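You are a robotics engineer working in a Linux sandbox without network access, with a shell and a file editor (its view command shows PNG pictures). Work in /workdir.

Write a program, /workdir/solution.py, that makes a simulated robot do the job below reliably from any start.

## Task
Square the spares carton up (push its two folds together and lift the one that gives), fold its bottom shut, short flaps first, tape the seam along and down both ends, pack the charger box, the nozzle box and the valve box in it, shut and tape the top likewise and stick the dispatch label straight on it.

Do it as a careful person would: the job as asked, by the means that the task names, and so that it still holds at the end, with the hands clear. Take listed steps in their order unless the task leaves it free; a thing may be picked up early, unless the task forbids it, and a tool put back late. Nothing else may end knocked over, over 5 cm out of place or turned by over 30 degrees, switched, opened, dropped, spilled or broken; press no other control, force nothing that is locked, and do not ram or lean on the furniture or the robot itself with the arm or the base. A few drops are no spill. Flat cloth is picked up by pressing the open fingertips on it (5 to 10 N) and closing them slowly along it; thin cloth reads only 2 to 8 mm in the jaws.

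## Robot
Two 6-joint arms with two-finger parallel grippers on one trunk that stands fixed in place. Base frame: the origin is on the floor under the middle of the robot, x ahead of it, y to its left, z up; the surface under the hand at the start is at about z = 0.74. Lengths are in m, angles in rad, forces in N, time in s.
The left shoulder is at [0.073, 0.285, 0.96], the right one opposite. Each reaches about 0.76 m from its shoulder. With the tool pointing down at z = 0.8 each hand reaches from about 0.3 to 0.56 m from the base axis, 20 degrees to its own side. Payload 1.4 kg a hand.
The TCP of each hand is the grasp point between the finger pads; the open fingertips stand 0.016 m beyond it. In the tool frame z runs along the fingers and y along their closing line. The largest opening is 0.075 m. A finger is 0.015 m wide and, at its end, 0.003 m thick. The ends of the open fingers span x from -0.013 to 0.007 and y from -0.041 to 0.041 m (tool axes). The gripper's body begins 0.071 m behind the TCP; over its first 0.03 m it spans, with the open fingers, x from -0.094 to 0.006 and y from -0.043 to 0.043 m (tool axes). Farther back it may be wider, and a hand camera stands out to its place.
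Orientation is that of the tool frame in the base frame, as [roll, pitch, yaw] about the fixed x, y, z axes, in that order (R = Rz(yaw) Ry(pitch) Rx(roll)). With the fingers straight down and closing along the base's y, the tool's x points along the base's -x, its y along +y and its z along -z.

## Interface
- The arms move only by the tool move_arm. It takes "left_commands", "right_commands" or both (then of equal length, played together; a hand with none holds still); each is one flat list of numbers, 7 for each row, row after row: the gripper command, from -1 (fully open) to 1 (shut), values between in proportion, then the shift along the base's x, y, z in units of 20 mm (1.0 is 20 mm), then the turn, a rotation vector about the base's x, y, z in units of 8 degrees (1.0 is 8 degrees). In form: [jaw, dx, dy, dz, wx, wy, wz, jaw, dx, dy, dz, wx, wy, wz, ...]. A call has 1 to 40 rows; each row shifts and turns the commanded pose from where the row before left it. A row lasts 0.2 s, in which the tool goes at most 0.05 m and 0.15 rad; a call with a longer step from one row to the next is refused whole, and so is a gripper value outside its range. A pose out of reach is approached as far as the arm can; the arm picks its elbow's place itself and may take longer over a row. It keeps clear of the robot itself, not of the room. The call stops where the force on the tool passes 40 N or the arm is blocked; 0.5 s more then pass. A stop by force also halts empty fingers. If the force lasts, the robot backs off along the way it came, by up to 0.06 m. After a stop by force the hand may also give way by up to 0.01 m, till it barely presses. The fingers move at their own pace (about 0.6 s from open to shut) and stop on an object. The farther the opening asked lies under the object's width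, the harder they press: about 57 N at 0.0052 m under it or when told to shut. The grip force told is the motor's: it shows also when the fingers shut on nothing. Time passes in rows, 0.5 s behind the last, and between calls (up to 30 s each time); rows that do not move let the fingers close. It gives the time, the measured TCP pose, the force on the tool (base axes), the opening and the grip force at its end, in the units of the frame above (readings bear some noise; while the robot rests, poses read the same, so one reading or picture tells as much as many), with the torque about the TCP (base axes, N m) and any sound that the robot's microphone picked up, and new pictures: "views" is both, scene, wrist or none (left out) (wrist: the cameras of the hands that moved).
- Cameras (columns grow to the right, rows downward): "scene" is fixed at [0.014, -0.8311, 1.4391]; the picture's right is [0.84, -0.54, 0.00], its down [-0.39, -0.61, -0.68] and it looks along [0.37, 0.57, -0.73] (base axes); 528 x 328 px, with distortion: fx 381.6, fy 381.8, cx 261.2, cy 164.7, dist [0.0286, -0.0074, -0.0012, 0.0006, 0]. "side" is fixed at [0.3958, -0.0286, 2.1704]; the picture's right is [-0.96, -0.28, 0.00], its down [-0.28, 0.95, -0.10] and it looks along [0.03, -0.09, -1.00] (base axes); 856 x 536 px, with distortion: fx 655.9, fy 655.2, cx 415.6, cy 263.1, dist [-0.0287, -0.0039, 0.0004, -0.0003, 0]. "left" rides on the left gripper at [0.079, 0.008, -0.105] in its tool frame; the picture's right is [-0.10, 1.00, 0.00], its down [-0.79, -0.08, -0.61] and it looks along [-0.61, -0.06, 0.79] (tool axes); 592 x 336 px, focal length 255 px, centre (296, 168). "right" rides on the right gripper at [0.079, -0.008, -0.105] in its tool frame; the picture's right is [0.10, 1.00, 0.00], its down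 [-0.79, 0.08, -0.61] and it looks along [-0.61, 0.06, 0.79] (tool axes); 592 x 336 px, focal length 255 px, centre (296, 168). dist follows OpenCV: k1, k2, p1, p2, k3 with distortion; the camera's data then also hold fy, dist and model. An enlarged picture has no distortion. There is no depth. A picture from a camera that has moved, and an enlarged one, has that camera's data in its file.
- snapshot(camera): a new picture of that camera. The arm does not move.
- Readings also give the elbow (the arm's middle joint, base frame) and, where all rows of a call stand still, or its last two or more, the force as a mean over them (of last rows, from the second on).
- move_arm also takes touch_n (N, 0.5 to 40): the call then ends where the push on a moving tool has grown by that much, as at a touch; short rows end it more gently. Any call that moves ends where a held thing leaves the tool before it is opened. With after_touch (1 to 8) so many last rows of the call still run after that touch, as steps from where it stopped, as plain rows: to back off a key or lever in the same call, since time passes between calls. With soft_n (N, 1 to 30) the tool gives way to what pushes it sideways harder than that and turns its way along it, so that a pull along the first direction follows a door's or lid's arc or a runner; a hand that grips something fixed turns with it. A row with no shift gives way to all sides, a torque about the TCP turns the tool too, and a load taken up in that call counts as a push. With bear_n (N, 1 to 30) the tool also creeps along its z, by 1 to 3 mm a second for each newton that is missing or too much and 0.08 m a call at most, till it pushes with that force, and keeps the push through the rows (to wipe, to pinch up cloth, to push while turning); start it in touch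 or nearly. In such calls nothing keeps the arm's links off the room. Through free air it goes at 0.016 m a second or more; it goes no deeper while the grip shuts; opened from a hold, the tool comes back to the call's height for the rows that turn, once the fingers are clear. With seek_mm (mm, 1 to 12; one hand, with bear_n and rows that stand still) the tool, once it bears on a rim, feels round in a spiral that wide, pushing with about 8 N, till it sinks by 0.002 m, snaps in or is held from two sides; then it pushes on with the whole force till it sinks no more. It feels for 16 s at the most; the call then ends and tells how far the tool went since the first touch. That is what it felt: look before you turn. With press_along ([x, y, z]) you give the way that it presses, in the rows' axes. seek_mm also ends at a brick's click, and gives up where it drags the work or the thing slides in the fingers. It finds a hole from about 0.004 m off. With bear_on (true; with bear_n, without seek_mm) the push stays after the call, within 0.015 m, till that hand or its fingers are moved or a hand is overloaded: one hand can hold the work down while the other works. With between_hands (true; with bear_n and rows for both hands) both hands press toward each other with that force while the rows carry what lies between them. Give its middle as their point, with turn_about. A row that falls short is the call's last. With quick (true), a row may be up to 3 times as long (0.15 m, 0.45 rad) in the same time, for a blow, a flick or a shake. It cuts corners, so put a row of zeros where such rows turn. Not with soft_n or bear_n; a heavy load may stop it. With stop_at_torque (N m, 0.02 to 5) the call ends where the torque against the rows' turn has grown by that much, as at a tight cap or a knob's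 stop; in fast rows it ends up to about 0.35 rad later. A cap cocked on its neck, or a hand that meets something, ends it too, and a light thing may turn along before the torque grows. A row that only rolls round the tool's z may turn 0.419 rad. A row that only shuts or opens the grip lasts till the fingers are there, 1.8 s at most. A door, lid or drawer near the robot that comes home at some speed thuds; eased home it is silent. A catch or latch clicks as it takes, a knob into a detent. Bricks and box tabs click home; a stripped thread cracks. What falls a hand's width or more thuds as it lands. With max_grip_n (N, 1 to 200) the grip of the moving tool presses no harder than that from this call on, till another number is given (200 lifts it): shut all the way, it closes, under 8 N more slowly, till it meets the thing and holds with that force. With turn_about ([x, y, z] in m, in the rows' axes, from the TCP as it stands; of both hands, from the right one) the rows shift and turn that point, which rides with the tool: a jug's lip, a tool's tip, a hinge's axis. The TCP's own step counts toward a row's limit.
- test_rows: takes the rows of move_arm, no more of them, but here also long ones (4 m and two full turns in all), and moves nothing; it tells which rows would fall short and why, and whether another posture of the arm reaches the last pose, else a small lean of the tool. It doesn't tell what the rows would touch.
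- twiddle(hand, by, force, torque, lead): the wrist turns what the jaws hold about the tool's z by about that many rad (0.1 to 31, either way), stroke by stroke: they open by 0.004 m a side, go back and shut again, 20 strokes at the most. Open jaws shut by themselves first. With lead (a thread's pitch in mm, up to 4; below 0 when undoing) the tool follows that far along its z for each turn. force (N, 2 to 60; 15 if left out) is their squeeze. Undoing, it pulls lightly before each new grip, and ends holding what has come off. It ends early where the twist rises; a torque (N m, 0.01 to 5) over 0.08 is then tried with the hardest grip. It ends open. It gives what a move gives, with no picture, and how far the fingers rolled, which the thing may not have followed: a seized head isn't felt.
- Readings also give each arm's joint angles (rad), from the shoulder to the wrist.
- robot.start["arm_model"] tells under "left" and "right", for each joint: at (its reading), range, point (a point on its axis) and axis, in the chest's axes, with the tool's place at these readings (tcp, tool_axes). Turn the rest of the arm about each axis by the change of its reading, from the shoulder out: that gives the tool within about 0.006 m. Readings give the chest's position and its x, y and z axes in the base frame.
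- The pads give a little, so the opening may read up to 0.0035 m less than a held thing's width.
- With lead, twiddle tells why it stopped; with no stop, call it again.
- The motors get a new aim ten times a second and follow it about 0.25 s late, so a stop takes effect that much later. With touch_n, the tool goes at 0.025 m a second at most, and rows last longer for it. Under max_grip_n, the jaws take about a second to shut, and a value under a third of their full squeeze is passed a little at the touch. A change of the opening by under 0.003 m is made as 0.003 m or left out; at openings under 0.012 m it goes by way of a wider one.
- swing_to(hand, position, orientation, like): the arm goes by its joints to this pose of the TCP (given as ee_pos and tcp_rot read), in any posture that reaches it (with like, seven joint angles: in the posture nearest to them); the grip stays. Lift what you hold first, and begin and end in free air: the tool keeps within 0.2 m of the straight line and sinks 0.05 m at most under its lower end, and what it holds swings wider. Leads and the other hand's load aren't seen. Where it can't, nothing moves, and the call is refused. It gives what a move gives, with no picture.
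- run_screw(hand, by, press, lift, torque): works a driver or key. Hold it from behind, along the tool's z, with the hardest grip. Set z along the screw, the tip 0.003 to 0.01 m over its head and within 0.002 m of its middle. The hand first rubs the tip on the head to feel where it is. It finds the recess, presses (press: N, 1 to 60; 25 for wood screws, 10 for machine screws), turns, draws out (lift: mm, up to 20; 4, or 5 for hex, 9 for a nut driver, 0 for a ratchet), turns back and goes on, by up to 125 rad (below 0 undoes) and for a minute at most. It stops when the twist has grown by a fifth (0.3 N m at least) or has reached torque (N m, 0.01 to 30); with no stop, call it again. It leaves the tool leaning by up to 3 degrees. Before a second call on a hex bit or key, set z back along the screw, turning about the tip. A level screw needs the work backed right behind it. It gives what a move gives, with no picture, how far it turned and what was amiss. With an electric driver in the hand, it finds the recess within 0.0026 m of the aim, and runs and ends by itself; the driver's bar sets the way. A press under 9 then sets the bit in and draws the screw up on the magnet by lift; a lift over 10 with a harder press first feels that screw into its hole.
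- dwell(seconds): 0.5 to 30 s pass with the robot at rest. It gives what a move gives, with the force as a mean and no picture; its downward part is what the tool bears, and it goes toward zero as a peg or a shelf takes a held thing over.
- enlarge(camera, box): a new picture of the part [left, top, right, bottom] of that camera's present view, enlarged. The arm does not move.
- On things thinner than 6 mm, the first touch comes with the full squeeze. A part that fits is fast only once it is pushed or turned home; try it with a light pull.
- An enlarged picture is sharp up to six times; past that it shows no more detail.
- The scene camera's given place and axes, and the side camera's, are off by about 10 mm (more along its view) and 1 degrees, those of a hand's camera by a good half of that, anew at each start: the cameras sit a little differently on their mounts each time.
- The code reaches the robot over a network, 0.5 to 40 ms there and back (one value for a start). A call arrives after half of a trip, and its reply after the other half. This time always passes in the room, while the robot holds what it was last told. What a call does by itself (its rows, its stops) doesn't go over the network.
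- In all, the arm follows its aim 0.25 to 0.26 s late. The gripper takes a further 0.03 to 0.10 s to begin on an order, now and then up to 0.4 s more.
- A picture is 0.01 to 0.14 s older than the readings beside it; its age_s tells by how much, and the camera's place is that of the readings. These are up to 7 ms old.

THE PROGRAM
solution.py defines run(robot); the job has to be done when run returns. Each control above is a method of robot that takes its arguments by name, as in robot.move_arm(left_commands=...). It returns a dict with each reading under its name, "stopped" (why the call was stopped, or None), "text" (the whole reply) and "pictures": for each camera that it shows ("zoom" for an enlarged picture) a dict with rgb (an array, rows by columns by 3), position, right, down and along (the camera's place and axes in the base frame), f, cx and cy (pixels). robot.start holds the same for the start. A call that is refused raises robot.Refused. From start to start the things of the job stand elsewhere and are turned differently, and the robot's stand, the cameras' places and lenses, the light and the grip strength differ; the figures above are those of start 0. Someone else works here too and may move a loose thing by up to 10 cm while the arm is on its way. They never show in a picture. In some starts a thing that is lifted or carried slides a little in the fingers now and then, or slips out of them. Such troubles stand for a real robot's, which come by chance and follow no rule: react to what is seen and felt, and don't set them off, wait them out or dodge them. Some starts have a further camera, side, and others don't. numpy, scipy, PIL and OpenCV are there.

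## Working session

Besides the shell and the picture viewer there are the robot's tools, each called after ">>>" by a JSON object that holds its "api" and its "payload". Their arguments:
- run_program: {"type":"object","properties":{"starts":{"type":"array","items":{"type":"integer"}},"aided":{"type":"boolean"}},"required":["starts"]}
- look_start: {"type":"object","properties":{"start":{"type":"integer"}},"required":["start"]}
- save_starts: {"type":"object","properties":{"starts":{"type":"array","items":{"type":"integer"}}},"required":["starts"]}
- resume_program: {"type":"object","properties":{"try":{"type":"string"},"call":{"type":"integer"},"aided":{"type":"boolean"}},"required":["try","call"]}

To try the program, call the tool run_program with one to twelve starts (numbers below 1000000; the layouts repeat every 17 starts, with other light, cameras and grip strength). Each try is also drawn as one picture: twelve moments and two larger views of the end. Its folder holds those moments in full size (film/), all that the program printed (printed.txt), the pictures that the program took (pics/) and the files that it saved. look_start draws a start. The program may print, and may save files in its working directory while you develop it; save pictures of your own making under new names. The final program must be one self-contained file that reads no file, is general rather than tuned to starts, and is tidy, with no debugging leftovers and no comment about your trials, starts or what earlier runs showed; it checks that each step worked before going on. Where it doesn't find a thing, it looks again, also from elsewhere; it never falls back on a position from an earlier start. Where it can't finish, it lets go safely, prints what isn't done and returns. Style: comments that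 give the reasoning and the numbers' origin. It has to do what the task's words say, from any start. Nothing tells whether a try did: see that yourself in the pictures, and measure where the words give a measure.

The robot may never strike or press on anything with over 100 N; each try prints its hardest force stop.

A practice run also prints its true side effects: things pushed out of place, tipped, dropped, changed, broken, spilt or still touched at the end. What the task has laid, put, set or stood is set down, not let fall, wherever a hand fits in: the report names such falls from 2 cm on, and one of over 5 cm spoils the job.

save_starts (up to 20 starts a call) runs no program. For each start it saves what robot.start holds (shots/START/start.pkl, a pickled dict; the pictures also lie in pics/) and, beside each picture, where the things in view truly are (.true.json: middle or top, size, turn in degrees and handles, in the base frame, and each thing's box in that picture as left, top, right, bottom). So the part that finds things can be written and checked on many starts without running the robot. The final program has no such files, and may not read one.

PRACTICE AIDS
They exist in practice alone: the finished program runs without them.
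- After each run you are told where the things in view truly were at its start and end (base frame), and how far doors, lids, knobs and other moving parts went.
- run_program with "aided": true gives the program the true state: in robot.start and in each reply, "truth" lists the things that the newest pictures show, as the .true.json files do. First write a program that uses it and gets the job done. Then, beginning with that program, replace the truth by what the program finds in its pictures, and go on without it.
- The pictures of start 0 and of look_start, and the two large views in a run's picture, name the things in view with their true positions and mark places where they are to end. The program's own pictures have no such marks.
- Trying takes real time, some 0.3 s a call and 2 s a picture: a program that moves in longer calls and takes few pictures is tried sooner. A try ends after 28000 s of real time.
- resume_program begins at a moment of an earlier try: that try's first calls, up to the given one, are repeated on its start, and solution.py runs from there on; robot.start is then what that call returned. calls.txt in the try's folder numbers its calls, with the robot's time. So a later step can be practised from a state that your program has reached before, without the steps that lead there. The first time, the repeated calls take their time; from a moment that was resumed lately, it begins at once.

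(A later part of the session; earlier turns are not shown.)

```bash
cd /workdir && cat src/d_things.py && sed -n 1,200p src/e_look.py
```

```text
# ---------------------------------------------------------------------------------------------
# The things of the job, with their sizes as measured
# ---------------------------------------------------------------------------------------------

LENGTH, WIDTH, BOARD, FLAP = 0.24, 0.17, 0.0035, 0.086      # inside length and width of the carton
SHORT_WALL, LONG_WALL = 0.093, 0.101                        # the long flaps hinge one board higher
FLAPS = ("left end", "right end", "near", "far")                 # two short flaps, then two long ones


class Carton:
    """The carton from its values: x, y, yaw, shear (the angle at its left fold) and the upper flaps' angles.

    u runs along its length to the robot's right, w across it away from the robot. It is either "lying" on a long
    wall, with the end that will be the upper one toward the robot, or stands on its other end, which may be "sealed".
    Own axes: u, across, and along the tube toward the upper flaps. Flaps stand at 0 and are shut at 90."""

    def __init__(self, values):
        self.values = values
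        self.yaw, self.shear, self.lying, self.sealed = (values[key] for key in ("yaw", "shear", "lying", "sealed"))
        self.foot = LONG_WALL / 2 + (BOARD / 2 if self.sealed else FLAP)        # from the middle to the end that it stands on
        self.u = heading(self.yaw)
        self.w = np.cross(Z, self.u)
        if self.lying:
            self.axes, height = np.column_stack([self.u, Z, -self.w]), BOARD + WIDTH / 2 * sin(self.shear)
        else:
            self.axes, height = np.column_stack([self.u, self.w, Z]), self.foot
        self.centre = vec(values["x"], values["y"], TABLE + height)
        self.top = self.centre + Z * (LONG_WALL + BOARD) / 2        # the middle of the shut top

    def wall(self, name):
        """A wall's middle, its direction along, its inward normal, its length and its height."""
        u, v, n = self.axes.T
        slant = u * cos(self.shear) + v * sin(self.shear)
        sign = -1 if name in FLAPS[::2] else 1
        if name in FLAPS[:2]:
            inward = -sign * np.cross(slant, n)
            return self.centre + sign * u * LENGTH / 2 - inward * BOARD / 2, slant, inward, WIDTH, SHORT_WALL
        return self.centre + sign * (slant * WIDTH / 2 + v * BOARD / 2), u, -sign * v, LENGTH, LONG_WALL

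    def flap(self, name, angle=None, end=1):
        """A flap's hinge, its direction from the hinge to its edge, and the normal along which it is folded."""
        middle, _, inward, _, height = self.wall(name)
        n, a = self.axes[:, 2] * end, self.values[name] if angle is None else angle
        return middle + n * height / 2, n * cos(a) + inward * sin(a), inward * cos(a) - n * sin(a)

    def blocks(self, *without):
        """Its walls and flaps, but for these upper flaps."""
        blocks = []
        for name in FLAPS:
            middle, along, inward, length, height = self.wall(name)
            blocks.append(Block(middle, np.column_stack([along, self.axes[:, 2], inward]), (length, height, BOARD)))
            for end, angle in ((1, None), (-1, 90 * self.sealed))[name in without:]:
                hinge, out, normal = self.flap(name, angle, end)
                blocks.append(Block(hinge + out * FLAP / 2, np.column_stack([along, out, normal]), (length - 0.004, FLAP, BOARD)))
        return blocks

    def points(self):
        """Points 3 cm apart all over its boards."""
        return np.vstack([block.spheres(0.02)[:, :3] for block in self.blocks()] + [block.corners() for block in self.blocks()])

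    def but(self, **changes):
        return Carton(dict(self.values, **changes))

    def sheared(self, shear):
        """The carton at another shear, its near wall staying where it is."""
        x, y, _ = self.centre + self.wall("near")[0] - self.but(shear=shear).wall("near")[0]
        return self.but(x=x, y=y, shear=shear)


def carton_model(values):
    return [(block.corners(), "card") for block in Carton(values).blocks()]


def flat_carton(x, y, yaw):
    return dict(dict.fromkeys(FLAPS, 0.0), x=x, y=y, yaw=yaw, shear=2.2, lying=True, sealed=False)


def placed(values, offset, size):
    """A block that stands on the table, offset (along, across) from the place in values."""
    axes = turn(Z, values["yaw"])
    return Block(vec(values["x"], values["y"], values.get("floor", TABLE) + size[2] / 2) + axes @ vec(*offset, 0), axes, size)


def top_face(block):
    return block.corners()[1::2]


BOXES = {"charger box": ((0.105, 0.055, 0.040), "blue"), "nozzle box": ((0.085, 0.045, 0.032), "orange"),
         "valve box": ((0.070, 0.050, 0.036), "white")}
LABEL, FEEDER, FEEDER_BACK = (0.114, 0.076), (0.118, 0.120, 0.075), 0.026   # the label's yaw points from its barcode to the feeder's back
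LEAFLET = vec(0.193, 0.42, 0.265)                                           # a tent, its yaw from its front to its back


def box_parts(name, centre, axes):
    size, paint = BOXES[name]
    block = Block(centre, axes, size)
    # A white box's sides look dark in the shade, so only its top counts as white.
    return [(top_face(block) if paint == "white" else block.corners(), paint)]


def box_block(values):
    return placed(values, (0, 0), BOXES[values["name"]][0])


def box_model(values):
    block = box_block(values)
    return [(block.corners(), "thing")] + box_parts(values["name"], block.centre, block.axes)


def feeder_model(values):
    return [(placed(values, (FEEDER_BACK, 0), FEEDER).corners(), "thing"), (top_face(placed(values, (0, 0), (*LABEL, FEEDER[2]))), "white"),
            (top_face(placed(values, (0, 0), (*LABEL, FEEDER[2]))), "thing")]


def leaflet_front(values):
    depth, width, height = LEAFLET
    axes = turn(Z, values["yaw"]) @ turn(Y, np.degrees(np.arctan2(depth / 2, height)))
    return Block(placed(values, (-depth / 4, 0), LEAFLET).centre, axes, (0.002, width, np.hypot(depth / 2, height)))


def leaflet_model(values):
    return [(leaflet_front(values).corners(), "white")]


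# The tape gun's own axes: forward along the handle, toward the side that leads when taping, and along the roll.
# It lies on the table with the third pointing down.
HANDLE = Block((-0.095, 0.0175, 0), np.eye(3), (0.126, 0.022, 0.027))
ROLL, ROLL_RADIUS, HUB_RADIUS, GUN_HALF = vec(0.031, -0.007, 0), 0.054, 0.036, 0.029
ROLLER, ROLLER_RADIUS = vec(0.136, 0.053, 0), 0.012
CIRCLE = np.array([heading(a) for a in range(0, 360, 15)])
GUN_SPHERES = np.vstack([beads((-0.148, 0.0175, 0), (-0.04, 0.0175, 0), 0.017, 0.017, 7),
                         [[*(ROLL + 0.03 * c + Z * z), 0.025] for c in CIRCLE[::3] for z in (-0.006, 0.006)],
                         beads(ROLLER - Z * 0.018, ROLLER + Z * 0.018, 0.012, 0.012, 3),
                         beads((0.11, 0.035, -0.015), (0.11, 0.035, 0.015), 0.015, 0.015, 2), [[-0.04, -0.022, 0.018, 0.016]]])


def gun_parts(origin, axes):
    """The handle, the roll, and the hub that shows on one face of the roll."""
    parts = [(HANDLE.corners(), "red"), (np.vstack([ROLL + ROLL_RADIUS * CIRCLE + Z * z for z in (-0.025, 0.025)]), "roll"),
             (ROLL + HUB_RADIUS * CIRCLE - Z * 0.025, "red")]
    return [(origin + corners @ axes.T, paint) for corners, paint in parts]


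def lying_gun(values):
    return vec(values["x"], values["y"], TABLE + GUN_HALF), frame(-Z, heading(values["yaw"]))


def gun_model(values):
    return gun_parts(*lying_gun(values))


MODELS = dict(dict.fromkeys(BOXES, box_model), feeder=feeder_model, leaflet=leaflet_model, gun=gun_model, carton=carton_model)


def obstacle(name, values):
    """The blocks that the arms have to keep clear of."""
    if name == "carton":
        return Carton(values).blocks()
    if name == "leaflet":
        return [leaflet_front(values), placed(values, (LEAFLET[0] / 4, 0), LEAFLET * vec(0.5, 1, 1))]
    if name == "feeder":
        return [placed(values, (FEEDER_BACK, 0), FEEDER), Block(vec(values["x"], values["y"], TABLE + FEEDER[2]), turn(Z, values["yaw"]), (*LABEL, 0.002))]
    if name == "gun":
        return [placed(values, (-0.095, -0.0175), (0.126, 0.024, 0.045)), placed(values, (0.02, 0.007), (0.135, 0.11, 0.058)),
                placed(values, (0.115, -0.04), (0.07, 0.05, 0.058))]
    return [box_block(values)]


# ---------------------------------------------------------------------------------------------
# Keeping track of the bench
# ---------------------------------------------------------------------------------------------

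PARKED = vec(-0.3, -1.0, 2.2, 1.3, 1.57, 0)     # drawn back over its own mount, out of the fixed cameras' way
BODY = [Block((-0.04, 0, 1.1), np.eye(3), (0.16, 0.16, 0.9)), Block((0.055, 0, 0.87), np.eye(3), (0.23, 0.91, 0.05))]   # pole and plate
# Till the bench has been seen, the arms stay above anything low on it, and off its far part where tall things stand.
UNSEEN = [Block((0.5, 0, TABLE), np.eye(3), (0.6, 2, 0.2)), Block((0.9, 0, 0.8), np.eye(3), (0.72, 2, 0.6))]
NEAR_SPREAD = dict(x=0.02, y=0.02, yaw=8)
LOOSE = ("gun", *BOXES)


class Bench:
    """The robot, its cameras, and where everything is believed to be."""

    def __init__(self, robot):
        self.rig = Rig(robot)
        self.arms = self.rig.arms
        pictures = robot.start["pictures"]
        self.errors = {name: self.arms[name].error if name in HANDS else np.zeros(6) for name in pictures}
        self.gains = {name: np.ones(3) for name in pictures}        # these take out each camera's colour cast
        self.first = {name: View(name, picture, self) for name, picture in pictures.items()}
        self.things, self.unseen, self.table_edges = {}, UNSEEN, None
        self.packed, self.taped = [], 0     # the boxes in the carton, and how many seams are taped
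        self.taken = None                   # what a hand has taken up: its name, the hand, where it lay, and the pick
        self.maybe = []                     # other values that the carton may have, should the present step go wrong
        self.whim = 0.0                     # chance costs in the plans, so that a step is not tried again in just the same way
        self.gun_home = self.gun_left = None
        self.label = None                   # the left hand's grasp on the label while it has it
        self.stuck, self.rubbed = 0, False  # on which side of the seam the label lies, and whether it is rubbed down

    def other(self, hand):
        return self.arms[HANDS[hand == "left"]]

    def blocks(self, *without):
        return BODY + self.unseen + [b for name, values in self.things.items() if name not in without for b in obstacle(name, values)]

    def travel(self, hand, goal, *without, **options):
        self.rig.travel(hand, goal, self.blocks(*without), **options)

    def park(self, *hands):
        for hand in hands:
            if norm(self.arms[hand].aim - PARKED) > 0.1:
                self.travel(hand, PARKED)

    def room(self, points, *without):
        """The least gap from each set of points to the things on the bench."""
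        spheres = np.concatenate([points, 0 * points[..., :1]], -1)
        return np.min([block.gap(spheres).min(-1) for block in self.blocks(*without)], axis=0)

    def on_table(self, points):
        """How far inside the table's edges each point lies."""
        return -(points[..., :2] @ self.table_edges[:, :2].T + self.table_edges[:, 2]).max(-1)

    def eases(self, hand, ways, *without, touched=(), beside=None):
        """How well a hand can take each of these waypoints: 1 with 0.3 rad and 15 mm to spare, below 0 not at all.
        Its fingertips may touch the blocks in touched; the other hand takes the waypoints in beside meanwhile."""
        arm, other = self.arms[hand], self.other(hand)
        q, spare = map(np.array, zip(*map(arm.joints, ways)))
        strain = vec(*[norm(arm.give(posture) @ way.push) if way.push.any() else 0 for posture, way in zip(q, ways)])
        ease = np.minimum(arm.ease(q, spare) / 0.3, 1 - (strain - 0.7 * STRAIN) / STRAIN * 1.5)
        if ease.max() < -0.3:
            return ease - 3
        gap = self.rig.clearance(hand, q, self.blocks(*without), ways[0].jaw, touched)
        if beside:
            gap = np.minimum(gap, sphere_gap(arm.bulk(ways), other.bulk(beside)) - 0.015)       # both arms stray
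        return np.minimum(np.minimum(ease, gap / 0.015), 1) - 3 * (ease < -0.3)

    def comfort(self, *arguments, **options):
        return self.eases(*arguments, **options).min()

    def plan_turns(self, hand, path, options, cartons, beside=None):
        """Tool axes for each waypoint of path(axes), from the options [(cost, axes)], so that the hand has room beside
        the carton (as it is at each waypoint) and turns little. Gives them, and the least ease on the way."""
        costs, axes = map(np.array, zip(*options))
        paths = [path([R] * len(cartons)) for R in axes]
        apart = np.arccos(np.clip((np.einsum("aij,bij->ab", axes, axes) - 1) / 2, -1, 1))
        total, eases, before = np.zeros(len(axes)), [], []
        for i, carton in enumerate(cartons):
            eases.append(self.eases(hand, [p[i] for p in paths], "carton", touched=carton.blocks(), beside=beside and beside[i] and [beside[i]]))
            through = total + 0.5 * apart + 3 * apart ** 2
            before.append(through.argmin(1))
            total = through.min(1) + costs + (1 - eases[-1]) ** 2
        chosen = [total.argmin()]
        for links in before[:0:-1]:
            chosen.insert(0, links[chosen[0]])
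        return axes[chosen], min(ease[i] for ease, i in zip(eases, chosen))

    def choose(self, score, options):
        """Of the options (each with its cost first), the one that scores best after its cost, and its score."""
        best, best_score, best_net = None, -np.inf, -np.inf
        for cost, *option in sorted([(cost + self.whim * self.rig.random.random(), *rest) for cost, *rest in options], key=lambda o: o[0]):
            if 1 - cost <= best_net:
                break
            value = score(*option)
            if value - cost > best_net:
                best, best_score, best_net = option, value, value - cost
        return best, best_score

    def snap(self, hand):
        """A picture from a hand's camera. It is older than its readings, so the arm has to be at rest."""
        for _ in range(3):
            before = self.arms[hand].q
            picture = self.rig.call("snapshot", camera=hand)["pictures"][hand]
            if np.abs(self.arms[hand].q - before).max() < 0.002:
                break
            self.rig.call("dwell", seconds=0.5)
        return View(hand, picture, self)

    def zooms(self, point, radius):
        """Enlarged pictures round a point, from each fixed camera that has it in view."""
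        views = []
        for name, view in self.first.items():
            uv = view.project(point)
            if name not in HANDS and ((uv > 0) & (uv < view.size)).all():
                half = min(view.f * radius / norm(point - view.place) / view.size[1], 0.5) * view.size
                uv = np.clip(uv, half, view.size - half)
                reply = self.rig.call("enlarge", camera=name, box=[int(v) for v in (*(uv - half), *(uv + half))])
                views.append(View(name, reply["pictures"]["zoom"], self))
        return views

    def vantages(self, hand, target, distances, heights=(45, 60, 78)):
        """Free postures in which the hand's camera has the target in the upper part of its picture, above the fingers."""
        arm, camera = self.arms[hand], self.first[hand]
        postures = []
        for distance in distances:
            for height in heights:
                for around in range(0, 360, 20):
                    sight = heading(around) * cos(height) - Z * sin(height)
                    for roll in range(-90, 91, 30):
                        R = frame(sight, heading(around - 90)) @ turn(Z, roll) @ turn(X, -8) @ camera.axes.T
                        q, spare = arm.joints(Way(target - sight * distance - R @ camera.place, R))
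                        if arm.ease(q, spare) > 0.1 and abs(q[0]) < 1.5:
                            postures.append(q)
        postures = np.reshape(postures, (-1, 6))
        postures = postures[self.rig.clearance(hand, postures, self.blocks()) > 0.035]
        if not len(postures):
            raise Trouble(f"the {hand} hand finds no place to look from")
        return postures

    def look(self, hand, target, distance=0.3, count=1, heights=(45, 60, 78), side=np.zeros(3)):
        """Pictures of the target from count places: the handiest one (on this side), and then others well apart from it."""
        arm = self.arms[hand]
        postures = self.vantages(hand, target, (distance, distance * 1.25), heights)
        p, R, _ = arm.true(postures)
        sights = unit(target - p - R @ self.first[hand].place)
        views, cost = [], 8 * np.maximum(sights @ side, -0.6)
        for _ in range(count):
            best = np.argmin(cost + norm(postures - arm.aim))
            self.travel(hand, postures[best])
            views.append(self.snap(hand))
            cost += 8 * np.maximum(0, 0.6 - norm(sights - sights[best]))
        return views

    def find_flat(self, views):
        """The flat carton: a tan rectangle whose upper layer has its slots 35 mm from the middle, toward the left fold."""
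        size = (LENGTH + WIDTH, LONG_WALL + 2 * FLAP)
        score, x, y, yaw = rectangles(views, "card in any light", TABLE + 0.008, size, 0.03, wanted=1)[0]
        return flat_carton(x, y, yaw) if score > 0.35 else None

    def slots_first(self, views, values):
        """The flat carton's values, turned by half a turn if its slots lie on the other side."""
        carton, dark = Carton(values), []
        for along in (-0.035, 0.035):
            points = carton.centre + Z * 0.006 + np.outer(np.r_[-0.12:-0.06:8j, 0.06:0.12:8j], carton.w) + carton.u * along
            lines = points[:, None] + np.linspace(-0.012, 0.012, 25)[:, None] * carton.u
            shades = np.vstack([sample(np.float32(v.rgb[..., 0]), v.project(lines[v.sees(points)])) for v in views])
            dark.append(np.mean(1 - shades.min(1) / (np.median(shades, axis=1) + 1)))
        return dict(values, yaw=wrap(values["yaw"] + 180 * (dark[1] > dark[0])))

    def balance(self, views, carton):
        """Set each camera's gains so that the flat carton shows in the same colour to all."""
        points = Carton(carton).points()
        for camera in {view.camera for view in views}:
            pixels = [(view.rgb, view.project(points[view.sees(points)]).astype(int)) for view in views if view.camera == camera]
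            colours = np.vstack([rgb[uv[:, 1], uv[:, 0]] + 1.0 for rgb, uv in pixels])
            if len(colours) > 100:
                self.gains[camera] = np.clip(CARD / np.median(colours / colours[:, 1:2], axis=0), 0.8, 1.25)

    def calibrate(self):
        """Find the errors of both arms and all cameras, with the flat carton as the target."""
        self.park(*HANDS)
        middle = vec(0.45, -0.2, TABLE)
        views = self.zooms(middle, 1.0)
        carton = self.find_flat(views) or self.find_flat(views + self.look("right", middle, 0.4, 3))
        if not carton:
            raise Trouble("the flat carton was not found")
        middle = Carton(carton).centre
        self.park(*HANDS)
        views = self.zooms(middle, 0.3)
        for hand in HANDS[::-1]:
            # Twelve postures as unlike as can be show each joint's error to about 2 mm at the fingers.
            postures = self.vantages(hand, middle, (0.28, 0.36, 0.44), (38, 50, 65, 80))
            chosen = [postures[np.argmin(norm(postures - self.arms[hand].aim))]]
            while len(chosen) < 12:
                chosen.append(postures[np.argmax(np.min([norm((postures - q) * vec(2, 1.5, 1, 1, 1, 0.7)) for q in chosen], 0))])
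            while chosen:
                self.travel(hand, chosen.pop(np.argmin(norm(chosen - self.arms[hand].aim))))
                views.append(self.snap(hand))
```

```bash
cd /workdir && sed -n 200,400p src/e_look.py; cat src/z_job.py
```

```text
                views.append(self.snap(hand))
            self.park(hand)
        self.balance(views, carton)
        spread = dict(x=0.03, y=0.03, yaw=6, **{v.camera: ERROR_SPREAD if v.camera in HANDS else FIXED_SPREAD for v in views})
        for reaches in ((0.05, 0.04, 0.025, 0.012), (0.05, 0.025, 0.012, 0.006, 0.004, 0.003)):
            carton = fit(views, carton_model, dict(carton, **{name: 0 * e for name, e in self.errors.items()}), spread, reaches)
            support, carton = carton.support, self.slots_first(views, flat_carton(carton["x"], carton["y"], carton["yaw"]))
        return support, carton, views

    def candidates(self, name, views):
        """Rough places at which a thing may be, from maps of its paint."""
        if name == "leaflet":
            return [search(views[::4], leaflet_model, dict(x=0.8, y=-0.2, yaw=0), 0.22, 35, 0.02)]
        if name == "gun":
            found = rectangles(views, "red", TABLE + 0.038, (0.126, 0.028), wanted=2)
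            return [dict(zip("xy", vec(x, y, 0) - frame(-Z, heading(a)) @ HANDLE.centre), yaw=a)
                    for _, x, y, yaw in found for a in (yaw, yaw + 180)]
        if name == "feeder":
            found = rectangles(views, "white", TABLE + FEEDER[2], LABEL, wanted=4)
            return [dict(x=x, y=y, yaw=a) for _, x, y, yaw in found for a in (yaw, yaw + 180)]
        size, paint = BOXES[name]
        found = rectangles(views, paint, TABLE + size[2], size[:2], allowed=self.clear_of(name), wanted=4)
        return [dict(name=name, x=x, y=y, yaw=a) for _, x, y, yaw in found for a in (yaw, yaw + 90)]

    def clear_of(self, name):
        """The cells of the map that lie over the table and under no other thing."""
        points = np.dstack([PLAN, np.full(PLAN.shape[:2], TABLE + 0.07), np.zeros(PLAN.shape[:2])])
        gaps = [b.gap(points) for other in ("leaflet", "feeder", "gun") if other != name and other in self.things
                for b in obstacle(other, self.things[other])]
        return (np.min(gaps + [self.on_table(PLAN)], 0) > 0.015)

    def find(self, name, views):
        """Find a thing anywhere in these views; None if nothing fits well."""
        for view in views:
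            view.screens = BODY
        fits = [fit(views, MODELS[name], guess, NEAR_SPREAD) for guess in self.candidates(name, views)]
        best = max(fits, key=Fit.merit)
        return best if best.support > 0.35 and best.count > 25 else None

    def refit(self, name, views, *variants, **spread):
        """Bring a thing's values up to date, from the last ones or variants of them. If it was moved, it is sought 13 cm round.
        Gives whether it was found."""
        model, spread = MODELS[name], dict(NEAR_SPREAD, **spread)
        guesses = [dict(self.things[name], **variant) for variant in variants or [{}]]
        for view in views:
            view.screens = self.blocks(name)
        best = max((fit(views, model, guess, spread) for guess in guesses), key=Fit.merit)
        if best.support < 0.6 and best.seen > 20:
            best = max([best] + [fit(views, model, search(views, model, guess, 0.13, 40), spread) for guess in guesses], key=Fit.merit)
        if name == "carton" and not best["lying"]:
            best = fit(views, model, self.read_flaps(views, best), dict(spread, shear=5 * (not best["sealed"])))
        if best.support > (0.3 if best.count > 100 else 0.4) and best.count > 20:
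            self.things[name] = best
        return self.things[name] is best

    def read_flaps(self, views, values):
        """The carton's values with its upper flaps' angles measured by their free edges, which show even against other card."""
        angles = np.arange(-70, 126, 1.5)
        for name in FLAPS[::-1]:
            carton = Carton(values)
            _, along, _, length, _ = carton.wall(name)
            hinge, out, normal = carton.flap(name, angles[:, None])
            score, edge = -np.abs(angles - values[name]) / 12, out * (FLAP - 0.001)
            for view in views:
                screens, view.screens = view.screens, view.screens + carton.blocks(name)
                for side in (-1, 1):
                    ends = [hinge + normal * side * BOARD / 2 + along * s * (length / 2 - 0.002) for s in (-1, 1)]
                    score += view.contrast(ends[0] + edge, ends[1] + edge) + 0.3 * sum(view.contrast(end + 0.3 * edge, end + edge) for end in ends)
                # Where a flap would show against the table or the room, the paint has to be card.
                face = hinge + (out * FLAP * 0.85)[:, None] + np.linspace(-0.45, 0.45, 16)[:, None] * along * length
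                score -= (view.sees(face) * (1 - sample(view.paint("card"), view.project(face)))).sum(1)
                view.screens = screens
            if score.max() > 10:        # a flap that is hidden keeps its last value
                values = dict(values, **{name: angles[score.argmax()]})
        return values

    def centre(self, name):
        return np.mean([block.centre for block in obstacle(name, self.things[name])], axis=0)

    def glance(self, target, *hands):
        """A last look before a touch, from where the hands are: has somebody moved the target or a thing near it?
        Small changes of the target are taken over."""
        views = [self.snap(hand) for hand in hands] + self.zooms(self.centre(target), 0.3)
        near = [name for name in self.things if name in LOOSE and norm(self.centre(name) - self.centre(target)) < 0.45]
        for name in dict.fromkeys([target] + near):
            before = self.things[name]
            if not self.refit(name, views) and name == target:
                raise Trouble(f"the {name} is not where it was")
            after, self.things[name] = self.things[name], self.things[name] if name == target else before
            shift = np.hypot(after["x"] - before["x"], after["y"] - before["y"])
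            if shift > 0.015 or abs(after["yaw"] - before["yaw"]) > 12 if name == target else shift > 0.03 and after.count > 50:
                self.things[name] = after
                raise Trouble(f"the {name} was moved")

    def see_held(self, hand, grasp, parts):
        """Measure how a thing sits in the jaws: it can slide along them and turn about their closing line. Gives the grasp as it is."""
        def model(values):
            origin, axes = held(values)
            return parts(p + R @ origin, R @ axes)

        arm = self.arms[hand]
        views = [self.snap(hand)] + self.zooms(arm.here().p, 0.2)
        if not arm.holds():
            raise Trouble(f"the {hand} hand has lost its hold")
        p, R, _ = arm.true()
        for view in views:
            view.screens = self.blocks()
        spread = dict(slid=vec(0.015, 0.001, 0.008), turned=vec(0.02, 0.15, 0.02))
        best = max((fit(views, model, dict(grasp, slid=grasp["slid"] + X * d), spread) for d in (0, 0.02, 0.04, -0.02)), key=Fit.merit)
        self.note_gun(best, views, hand)
        return best if best.support > 0.35 else grasp

    def refresh(self, *names):
        """Look for these things anew, each with the hand on its side."""
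        for hand in HANDS:
            own = [name for name in names if (name == "gun") == (hand == "right")]
            for count in (2, 3):
                if own:
                    middle = np.mean([self.centre(name) for name in own], axis=0)
                    views = self.look(hand, middle, 0.32, count) + self.zooms(middle, 0.3)
                    own = [name for name in own if not self.refit(name, views)]
            for name in own:
                self.things[name] = self.find(name, views) or self.things[name]

    def find_table(self, views):
        """The table's edges: the hull of the large patches of its paint. The floor shows greenish here and there, in small ones."""
        for view in views:
            view.screens = BODY
        _, patch = cv2.connectedComponents(cv2.morphologyEx(np.uint8(plan_view(views, "table", TABLE)[0] > 0.7), cv2.MORPH_OPEN, np.ones((7, 7))))
        area = np.bincount(patch.ravel()) * CELL ** 2
        self.table_edges = ConvexHull(PLAN[(patch > 0) & (area[patch] > 0.04)]).equations

    def survey(self):
        """Calibrate, then find the table's edge and everything on the table."""
        for enough in (0.7, 0.6, 0.5):      # a poor fit means that the carton was moved meanwhile, or that the light is bad
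            support, carton, views = self.calibrate()
            self.note("calibrated", support, truth=False)
            if support > enough:
                break
        else:
            raise Trouble("the cameras could not be calibrated")
        self.things["carton"] = carton
        for view in views:
            view.maps.pop("robot", None)
        middle = Carton(carton).centre
        views = views[::2] + self.zooms(middle, 1.0)
        self.find_table(views)
        for hand, names, spots in (("right", ("leaflet", "gun"), [(0.45, -0.6), (0.65, -0.3)]),
                                   ("left", ("feeder", *BOXES), [(0.35, 0.12), (0.55, 0.15)])):
            for count in (1, 3):
                missing = [name for name in names if name not in self.things]
                if missing:
                    views += [v for spot in spots for v in self.look(hand, vec(*spot, TABLE), 0.36, count)]
                for name in missing:
                    found = self.find(name, views)
                    if found:
                        self.things[name] = found
            self.park(hand)
        self.find_table(views)
        missing = [name for name in MODELS if name not in self.things]
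        if missing:
            raise Trouble("not found: " + ", ".join(missing))
        self.unseen = []



# ---------------------------------------------------------------------------------------------
# The job
# ---------------------------------------------------------------------------------------------

class Job(Labeller):
    """Takes the steps in their order, and picks up again after a mishap."""

    def check_hold(self):
        """What has slipped out of a hand is to be sought under it."""
        self.rig.call("dwell", seconds=1.5)     # fingers that have lost their hold shut meanwhile
        if self.taken:
            name, hand, values, _ = self.taken
            arm = self.arms[hand]
            if not (arm.weight and arm.holds()):
                x, y, _ = arm.here().p + arm.here().R @ arm.weight_at
                self.things[name], self.taken = dict(values, x=x, y=y), None
                arm.let_go()

    def get_clear(self):
        """Both hands draw back, the right one first as the left may be steadying the carton."""
        with suppress(Trouble):     # where they push against each other, both have to ease off at once
            self.rig.move(**{hand: Way(*arm.true()[:2]) for hand, arm in self.arms.items()})
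        for arm in list(self.arms.values())[::-1]:
            with suppress(Trouble):
                if arm.holds() and not arm.weight:
                    self.rig.grip(arm.name, min(arm.width + 0.035, OPEN))
                self.rig.move(speed=0.06, **{arm.name: arm.here().back(0.03).shifted(Z * 0.025)})
        for arm in list(self.arms.values()) * 2:
            with suppress(Trouble):
                if not arm.weight:
                    self.park(arm.name)

    def put_back(self):
        """What is still carried after a mishap goes back to where it lay."""
        if self.taken:
            name, hand, values, pick = self.taken
            self.return_gun() if name == "gun" else self.put_box(hand, values, *pick[1:])
            self.park(hand)

    def take_stock(self):
        """See how things stand after a mishap."""
        if self.unseen:
            return
        guesses = [self.carton.but(**variant) for variant in ({}, *self.maybe)]
        self.see_carton(*[c.sheared(shear).values for c in guesses for shear in ([c.shear] if c.sealed else (2.2, 30, 58, 86) if c.lying else (65, 90, 115))])
        for name in BOXES:
            if name in self.things and self.carton.sealed and not self.carton.lying and norm((self.centre(name) - self.carton.centre)[:2]) < 0.16:
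                self.check_in(name)
        self.refresh(*[name for name in LOOSE if name in self.things])
        if "gun" in self.things:
            self.keep_home()

    def next_step(self):
        """What is to be done now, as things stand: the step and its arguments."""
        if self.unseen:
            return self.survey,
        if self.taken:
            return self.put_back,
        carton = self.carton
        if carton.lying:
            return self.square if carton.shear < 70 else self.stand_up,
        if self.taped == 1 and not carton.sealed:
            return self.lay_down,
        if self.taped == 1 and len(self.packed) < len(BOXES):
            return self.pack_box, next(name for name in BOXES if name not in self.packed)
        if self.taped < 2:
            return self.seal if min(carton.values[name] for name in LONGS) > 42 else self.shut,
        if not self.stuck:
            return self.stick_label if self.label else self.take_label,
        return None if self.rubbed else (self.rub_again,)

    def attempt(self, step, *arguments):
        """Whether a step went through. Whatever goes wrong in it, the hands must still be brought to safety."""
        try:
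            step(*arguments)
        except Exception as trouble:
            print(f"{step.__name__}: {trouble}")
            self.note_crash(trouble)
            return False
        return True

    def work(self, next_step):
        """Take steps till none is left. One that has been begun seven times will not work out any more."""
        begun = Counter()
        while step := next_step():
            key = step[0].__name__, *step[1:], self.taped
            begun[key] += 1
            if begun[key] > 6:
                return
            self.whim = 0.25 * (begun[key] > 1)
            if not self.attempt(*step):
                for recovery in (self.check_hold, self.get_clear, self.put_back, self.check_hold, self.take_stock):
                    self.attempt(recovery)

    def finish(self):
        """Check the label, put the gun straight and draw both hands back; gives what is not done."""
        angle = None
        with suppress(Trouble):
            angle = self.label_angle() if self.stuck else None
        self.gun_tidy = not self.gun_home
        self.work(lambda: None if self.gun_tidy else (self.tidy_gun,))
        for hand in HANDS * 2:
            with suppress(Trouble):
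                self.park(hand)
        done = {"square the carton up": "carton" in self.things and self.carton.shear > 70, "shut and tape its bottom": self.taped > 0,
                **{"pack the " + name: name in self.packed for name in BOXES}, "shut and tape its top": self.taped > 1,
                "stick the label on straight": self.rubbed and angle is not None and abs(angle) < 5, "put the tape gun back": self.gun_tidy}
        return [what for what, is_done in done.items() if not is_done]


def run(robot):
    job = Job(robot)
    job.work(job.next_step)
    left_over = job.finish()
    print("Not done: " + "; ".join(left_over) if left_over else "The carton is packed, taped and labelled.")
```

```bash
cd /workdir && cat src/g_flaps.py
```

```text
# ---------------------------------------------------------------------------------------------
# Folding the flaps
# ---------------------------------------------------------------------------------------------

SHORTS, LONGS = FLAPS[:2], FLAPS[2:]
LONG_ANGLES = [-18, 0, 8, 17, 28, 40, 52, 64, 77, 90, 70, 35]


def on_flap(carton, name, R, reach, along, force):
    """Fingertips on a flap's outer face, reach from its hinge and along (u or w) from its middle, pushing it shut."""
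    hinge, out, normal = carton.flap(name)
    return tip_at(hinge + out * reach + carton.wall(name)[1] * along - normal * 0.008, R, 0, normal * force)


def hand_options(toward, tilt, roll=0, span=(15, 8, 20)):
    """Tool axes round a favourite bearing, tilt and roll, up to two spans from it, each with a cost for how far off it is."""
    steps = np.stack(np.meshgrid(*[np.arange(-2, 3)] * 3), -1).reshape(-1, 3)
    return [(0.03 * step @ step, pointing(*(step * span + (toward, tilt, roll)))) for step in steps]


class Folder(Squarer):
    """Folds the upper flaps."""

    def press(self, **ways):
        """Take hands through waypoints that push. Creases differ in stiffness, and a fingertip that ran ahead of its flap
        would slide toward the hinge; so each push is corrected by how far the finger stays behind, before it goes on.
        A hand that pinches the carton holds against the pushes."""
        extra, shift = dict.fromkeys(ways, 0.0), dict.fromkeys(ways, np.zeros(3))
        for stage in zip(*ways.values()):
            for _ in range(3):
                goals = {hand: Way(way.p + shift[hand], way.R, way.jaw, self.arms[hand].bearable(unit(way.push) * max(norm(way.push) + extra[hand], 0.5)))
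                         for hand, way in zip(ways, stage)}
                against = -sum(way.push for way in goals.values()) * vec(1, 1, 0)
                self.rig.move(speed=0.06, **goals, **{hand: arm.here(push=against) for hand, arm in self.arms.items() if arm.holds() and hand not in ways and not arm.weight})
                misses, lags = {hand: self.arms[hand].miss() + shift[hand] for hand in ways}, []
                for hand, miss in misses.items():
                    arm, along = self.arms[hand], unit(goals[hand].push)
                    lags.append(-miss @ along)
                    extra[hand] = np.clip(extra[hand] + 0.7 * lags[-1] / (along @ arm.give(arm.q) @ along), -3, 5)
                    shift[hand] = np.clip(shift[hand] - 0.5 * (miss + along * lags[-1]), -0.012, 0.012)
                if max(map(norm, misses.values())) < 0.009:
                    break
            self.note(" .")
            if max(lags) > 0.025 or max(map(norm, misses.values())) > 0.035:
                raise Trouble("a flap is stuck")

    @staticmethod
    def pinch(carton, along, slant, facing, name="near", angle=-5):
        """Open fingers round a flap's edge, slanted along it. The near flap is held a little outward, away from the short flaps' corners."""
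        (hinge, out, _), edge = carton.flap(name, angle), carton.wall(name)[1]
        return Way(hinge + out * (FLAP - 0.016) + edge * along, frame(edge * sin(slant) - out * cos(slant), edge * facing), 0.045)

    def unpinch(self, hand):
        if self.arms[hand].holds():
            self.rig.move(**{hand: self.arms[hand].here()})
            self.rig.grip(hand, 0.045)
            self.rig.move(**{hand: self.arms[hand].here().back(0.04).shifted(Z * 0.03)})

    def come_to(self, angles, pinch=False, **jobs):
        """Bring hands before their flaps, and give their waypoints for pushing the flaps through these angles and letting them back.
        A hand's job is its flap, contact(carton, axes, angle, pushing) that gives a waypoint, and the tool axes to choose from.
        An empty carton slides at under 1 N, so for a single push the other hand may first pinch the near flap."""
        peak, other = np.argmax(angles), self.other(next(iter(jobs)))

        def stages():
            # The angles are for an upright flap; one that leans begins from where it is. The tube turns square about its near wall meanwhile.
            first = self.carton
            return [first.sheared(first.shear + (90 - first.shear) * ramp(i, 4, 6))
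                    .but(**{name: a + first.values[name] * (1 - max(a, 0) / angles[peak]) * (i < peak) for name, _, _ in jobs.values()})
                    for i, a in enumerate(angles)]

        def path(hand, turns):
            return [jobs[hand][1](carton, R, a, 0 < i <= peak) for i, (carton, R, a) in enumerate(zip(cartons, turns, angles))]

        cartons, turns, goals = stages(), {}, {}
        beside = [other.here(0, other.push)] * 8 + [None] * len(angles) if other.push.any() else None
        for hand, (_, _, options) in jobs.items():
            turns[hand], ease = self.plan_turns(hand, lambda turns: path(hand, turns), options, cartons, beside)
            beside = path(hand, turns[hand])
            self.note("plan", hand, *dict.fromkeys("%d/%d" % (wrap(bearing(R[:, 2]) - self.carton.yaw), np.degrees(np.arccos(-R[2, 2]))) for R in turns[hand]), ease, truth=False)
            if ease < -0.5:
                raise Trouble(f"the {hand} hand has no room at the carton")
        if not other.push.any():
            self.park(hand)
        if pinch:
            grip, ease = self.choose(lambda *grip: self.comfort(other.name, [self.pinch(self.carton, *grip)] * len(angles), "carton", touched=self.carton.blocks(), beside=beside),
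                                     [(0, other.side * along, -other.side * slant, facing) for along in (0.06, 0.09) for slant in range(-20, 61, 10) for facing in (1, -1)])
            self.note("pinch", grip, ease, truth=False)
            self.travel(other.name, self.pinch(self.carton, *grip).back(0.05))
        for hand in jobs:
            self.travel(hand, path(hand, turns[hand])[0].back(0.02))
        self.glance("carton", *HANDS)
        cartons = stages()
        ways = {hand: path(hand, turns[hand]) for hand in jobs}
        self.rig.move(speed=0.06, **{hand: way[0] for hand, way in ways.items()}, **({other.name: self.pinch(self.carton, *grip)} if pinch else {}))
        self.rig.trim(*jobs)
        if pinch and self.rig.grip(other.name, 0) < 0.0012:
            raise Trouble("the near flap was missed")
        self.things["carton"] = cartons[peak].values
        return [way[1:] for way in ways.values()]

    def let_back(self, rests, **ways):
        """Hands let their flaps spring back to about the angles in rests, and leave."""
        self.rig.move(speed=0.06, **{hand: ways[hand] + [ways[hand][-1].back(0.04)] if hand in ways else arm.here() for hand, arm in self.arms.items()})
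        self.things["carton"] = dict(self.carton.values, **rests)
        for hand in HANDS:
            self.unpinch(hand)
        self.see_carton(hands=[])

    def start_short(self):
        """Get the first short flap half way in. Till then the tube shears at a touch, and a push would wedge the flap's corner
        against a long flap. So it is first bent between the fingers, then pushed close to the held wall, where the push has no lever."""
        name, angles = "right end", (20, 40, 60, 45, 32)

        def ways(*grip):
            return [self.pinch(self.carton, *grip, name, angle) for angle in (self.carton.values[name], *angles)]

        grip, ease = self.choose(lambda *grip: self.comfort("right", ways(*grip), "carton", touched=self.carton.blocks(name)),
                                 [(0, along, slant, facing) for along in (-0.03, 0, 0.03) for slant in range(-10, 51, 10) for facing in (1, -1)])
        self.note("start", grip, ease, truth=False)
        self.park("left")
        self.travel("right", ways(*grip)[0].back(0.06))
        self.glance("carton", "right")
        around, *bends = ways(*grip)
        self.rig.move(speed=0.06, right=around)
        if self.rig.grip("right", 0) < 0.0012:
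            raise Trouble("the short flap was missed")
        self.things["carton"] = dict(self.carton.values, **{name: 30})
        for part in (bends[:3], bends[3:]):
            self.rig.move(speed=0.05, swivel=22, right=[Way(way.p, way.R, 0, -1.5 * Z) for way in part], wait=0.6)
            self.note(" bent")
        self.let_back({})
        self.let_back({name: 50}, right=self.push_short("right", 95, -0.06))

    def push_short(self, hand, depth, along):
        """Press the short flap on this hand's side to that angle, so far along w from its middle; gives the waypoints for letting it back."""
        name, side, u, w = SHORTS[hand == "right"], self.arms[hand].side, self.carton.u, self.carton.w
        angles = [a for a in (-20, -3, 8, 18, 30, 43, 56, 70, 85, 100, 116, 132, 145) if a < depth - 6] + [depth]
        back = [a for a in (125, 100, 70, 45) if depth - 90 < a < depth]

        def contact(carton, R, angle, pushing):
            reach = np.interp(carton.values[name], (33, 85), (0.068, 0.062))
            return on_flap(carton, name, R, reach, along, np.interp(angle, (0, 15, 150), (1, 3, 6)) * pushing)

        options = [(abs(ahead) / 60 + abs(lean - 30) / 200, turn(u, ahead) @ turn(w, side * lean) @ frame(-Z, facing * u))
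                   for ahead in range(-6, 31, 6) for lean in range(0, 49, 8) for facing in (1, -1)]
        (ways,) = self.come_to(angles + back, pinch=True, **{hand: (name, contact, options)})
        self.press(**{hand: ways[:-len(back)]})
        return ways[-len(back):]

    def crease(self, hand):
        """Press a short flap far into the carton, so that it stays down: a crease keeps 0.65 of a bend beyond 15 degrees."""
        name = SHORTS[hand == "right"]
        back = self.push_short(hand, 156 + 2 * (self.carton.values[name] > 70), -0.012)
        self.rig.call("dwell", seconds=3)
        self.let_back({name: 88}, **{hand: back})

    def long_job(self, hand):
        """The left hand works along the far flap, the right hand from in front of the near one."""
        name, yaw = LONGS[hand == "left"], self.carton.yaw

        def contact(carton, R, angle, pushing):
            return on_flap(carton, name, R, np.interp(carton.values[name], (40, 80), (0.074, 0.066)), self.arms[hand].side * 0.015,
                           np.interp(angle, (0, 15, 77, 90), (1, 3, 4, 7)) * pushing)

        return name, contact, hand_options(yaw + 8, 50, 0, (8, 7, 10)) if hand == "left" else hand_options(yaw + 125, 42)

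    def fold_longs(self):
        """Fold both long flaps right down, at once so that the pushes cancel. Let go, they come half way back and keep the short flaps in."""
        left, right = self.come_to(LONG_ANGLES, **{hand: self.long_job(hand) for hand in HANDS})
        self.press(left=left[:-2], right=right[:-2])
        self.rig.call("dwell", seconds=5)       # a crease that is held takes a little more set
        self.let_back(dict.fromkeys(LONGS, 50), left=left[-2:], right=right[-2:])

    def latch(self):
        """With boxes under it, the right short flap cannot be creased. It is held down till the far flap has come over it."""
        self.push_short("right", 92, -0.03)     # off the middle, to leave room for the far flap
        self.unpinch("left")
        (ways,) = self.come_to(LONG_ANGLES, left=self.long_job("left"))
        self.press(left=ways[:7])
        self.things["carton"] = dict(self.carton.values, far=LONG_ANGLES[7])
        self.park("right")
        self.note("right off")
        self.press(left=ways[7:-2])
        self.let_back({"far": 50, "right end": 88}, left=ways[-2:])

    def shut(self):
        """Short flaps first, then the long ones, till those rest low enough for one hand to shut both."""
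        def angle(name):
            return self.carton.values[name]

        if not self.carton.sealed and max(map(angle, SHORTS)) < 40:
            self.start_short()
        # Long flaps jam on a short one that stands up by over 5 degrees.
        for hand in ("left", "left", "right") if self.packed else ("right", "left") * 2:
            if angle(SHORTS[hand == "right"]) < 86.5 and angle("far") < 30:
                self.latch() if self.packed and hand == "right" else self.crease(hand)
        if min(map(angle, SHORTS)) < 75:
            raise Trouble("a short flap did not stay down")
        for _ in range(3):
            if min(map(angle, LONGS)) < 45:
                self.fold_longs()

    def hold_shut(self, beside):
        """The left hand's open fingertips come down astride the seam, shut both long flaps and keep them so.
        It leaves room for the right hand to come to the waypoint beside."""
        def stages():
            first = min(self.carton.values[name] for name in LONGS)
            return [self.carton.but(**dict.fromkeys(LONGS, angle)) for angle in np.linspace(first, 90, 5)[[0, 0, 1, 2, 3, 4]]]

        def path(turns):
            ways = []
            for i, (carton, R) in enumerate(zip(stages(), turns)):
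                hinge, out, _ = carton.flap("far")
                jaw = np.clip(WIDTH + 0.13 * out @ carton.w, 0.05, OPEN)
                height = hinge[2] + out[2] * (WIDTH - jaw) / 2 / -(out @ carton.w) + 0.007 + 0.03 * (i == 0)
                ways.append(tip_at(vec(*carton.centre[:2], height) - carton.u * 0.07, R, jaw, -Z * (0, 1, 4, 6, 8, 11)[i]))
            return ways

        options = [(tilt / 300, pointing(self.carton.yaw + off, tilt)) for off in (0, 8) for tilt in range(25, 66, 5)]
        turns, ease = self.plan_turns("left", path, options, stages(), [self.arms["right"].here(0)] * 5 + [beside])
        self.note("plan hold", *dict.fromkeys("%d/%d" % (wrap(bearing(R[:, 2]) - self.carton.yaw), np.degrees(np.arccos(-R[2, 2]))) for R in turns), ease, truth=False)
        self.travel("left", path(turns)[0])
        self.glance("carton", "left")
        self.rig.trim("left")
        self.press(left=path(turns)[1:])
        self.things["carton"] = stages()[-1].values
        self.glance("carton", "left")
        if self.arms["left"].tip()[2] > self.carton.top[2] + 0.012:
            raise Trouble("the long flaps are not shut")
```

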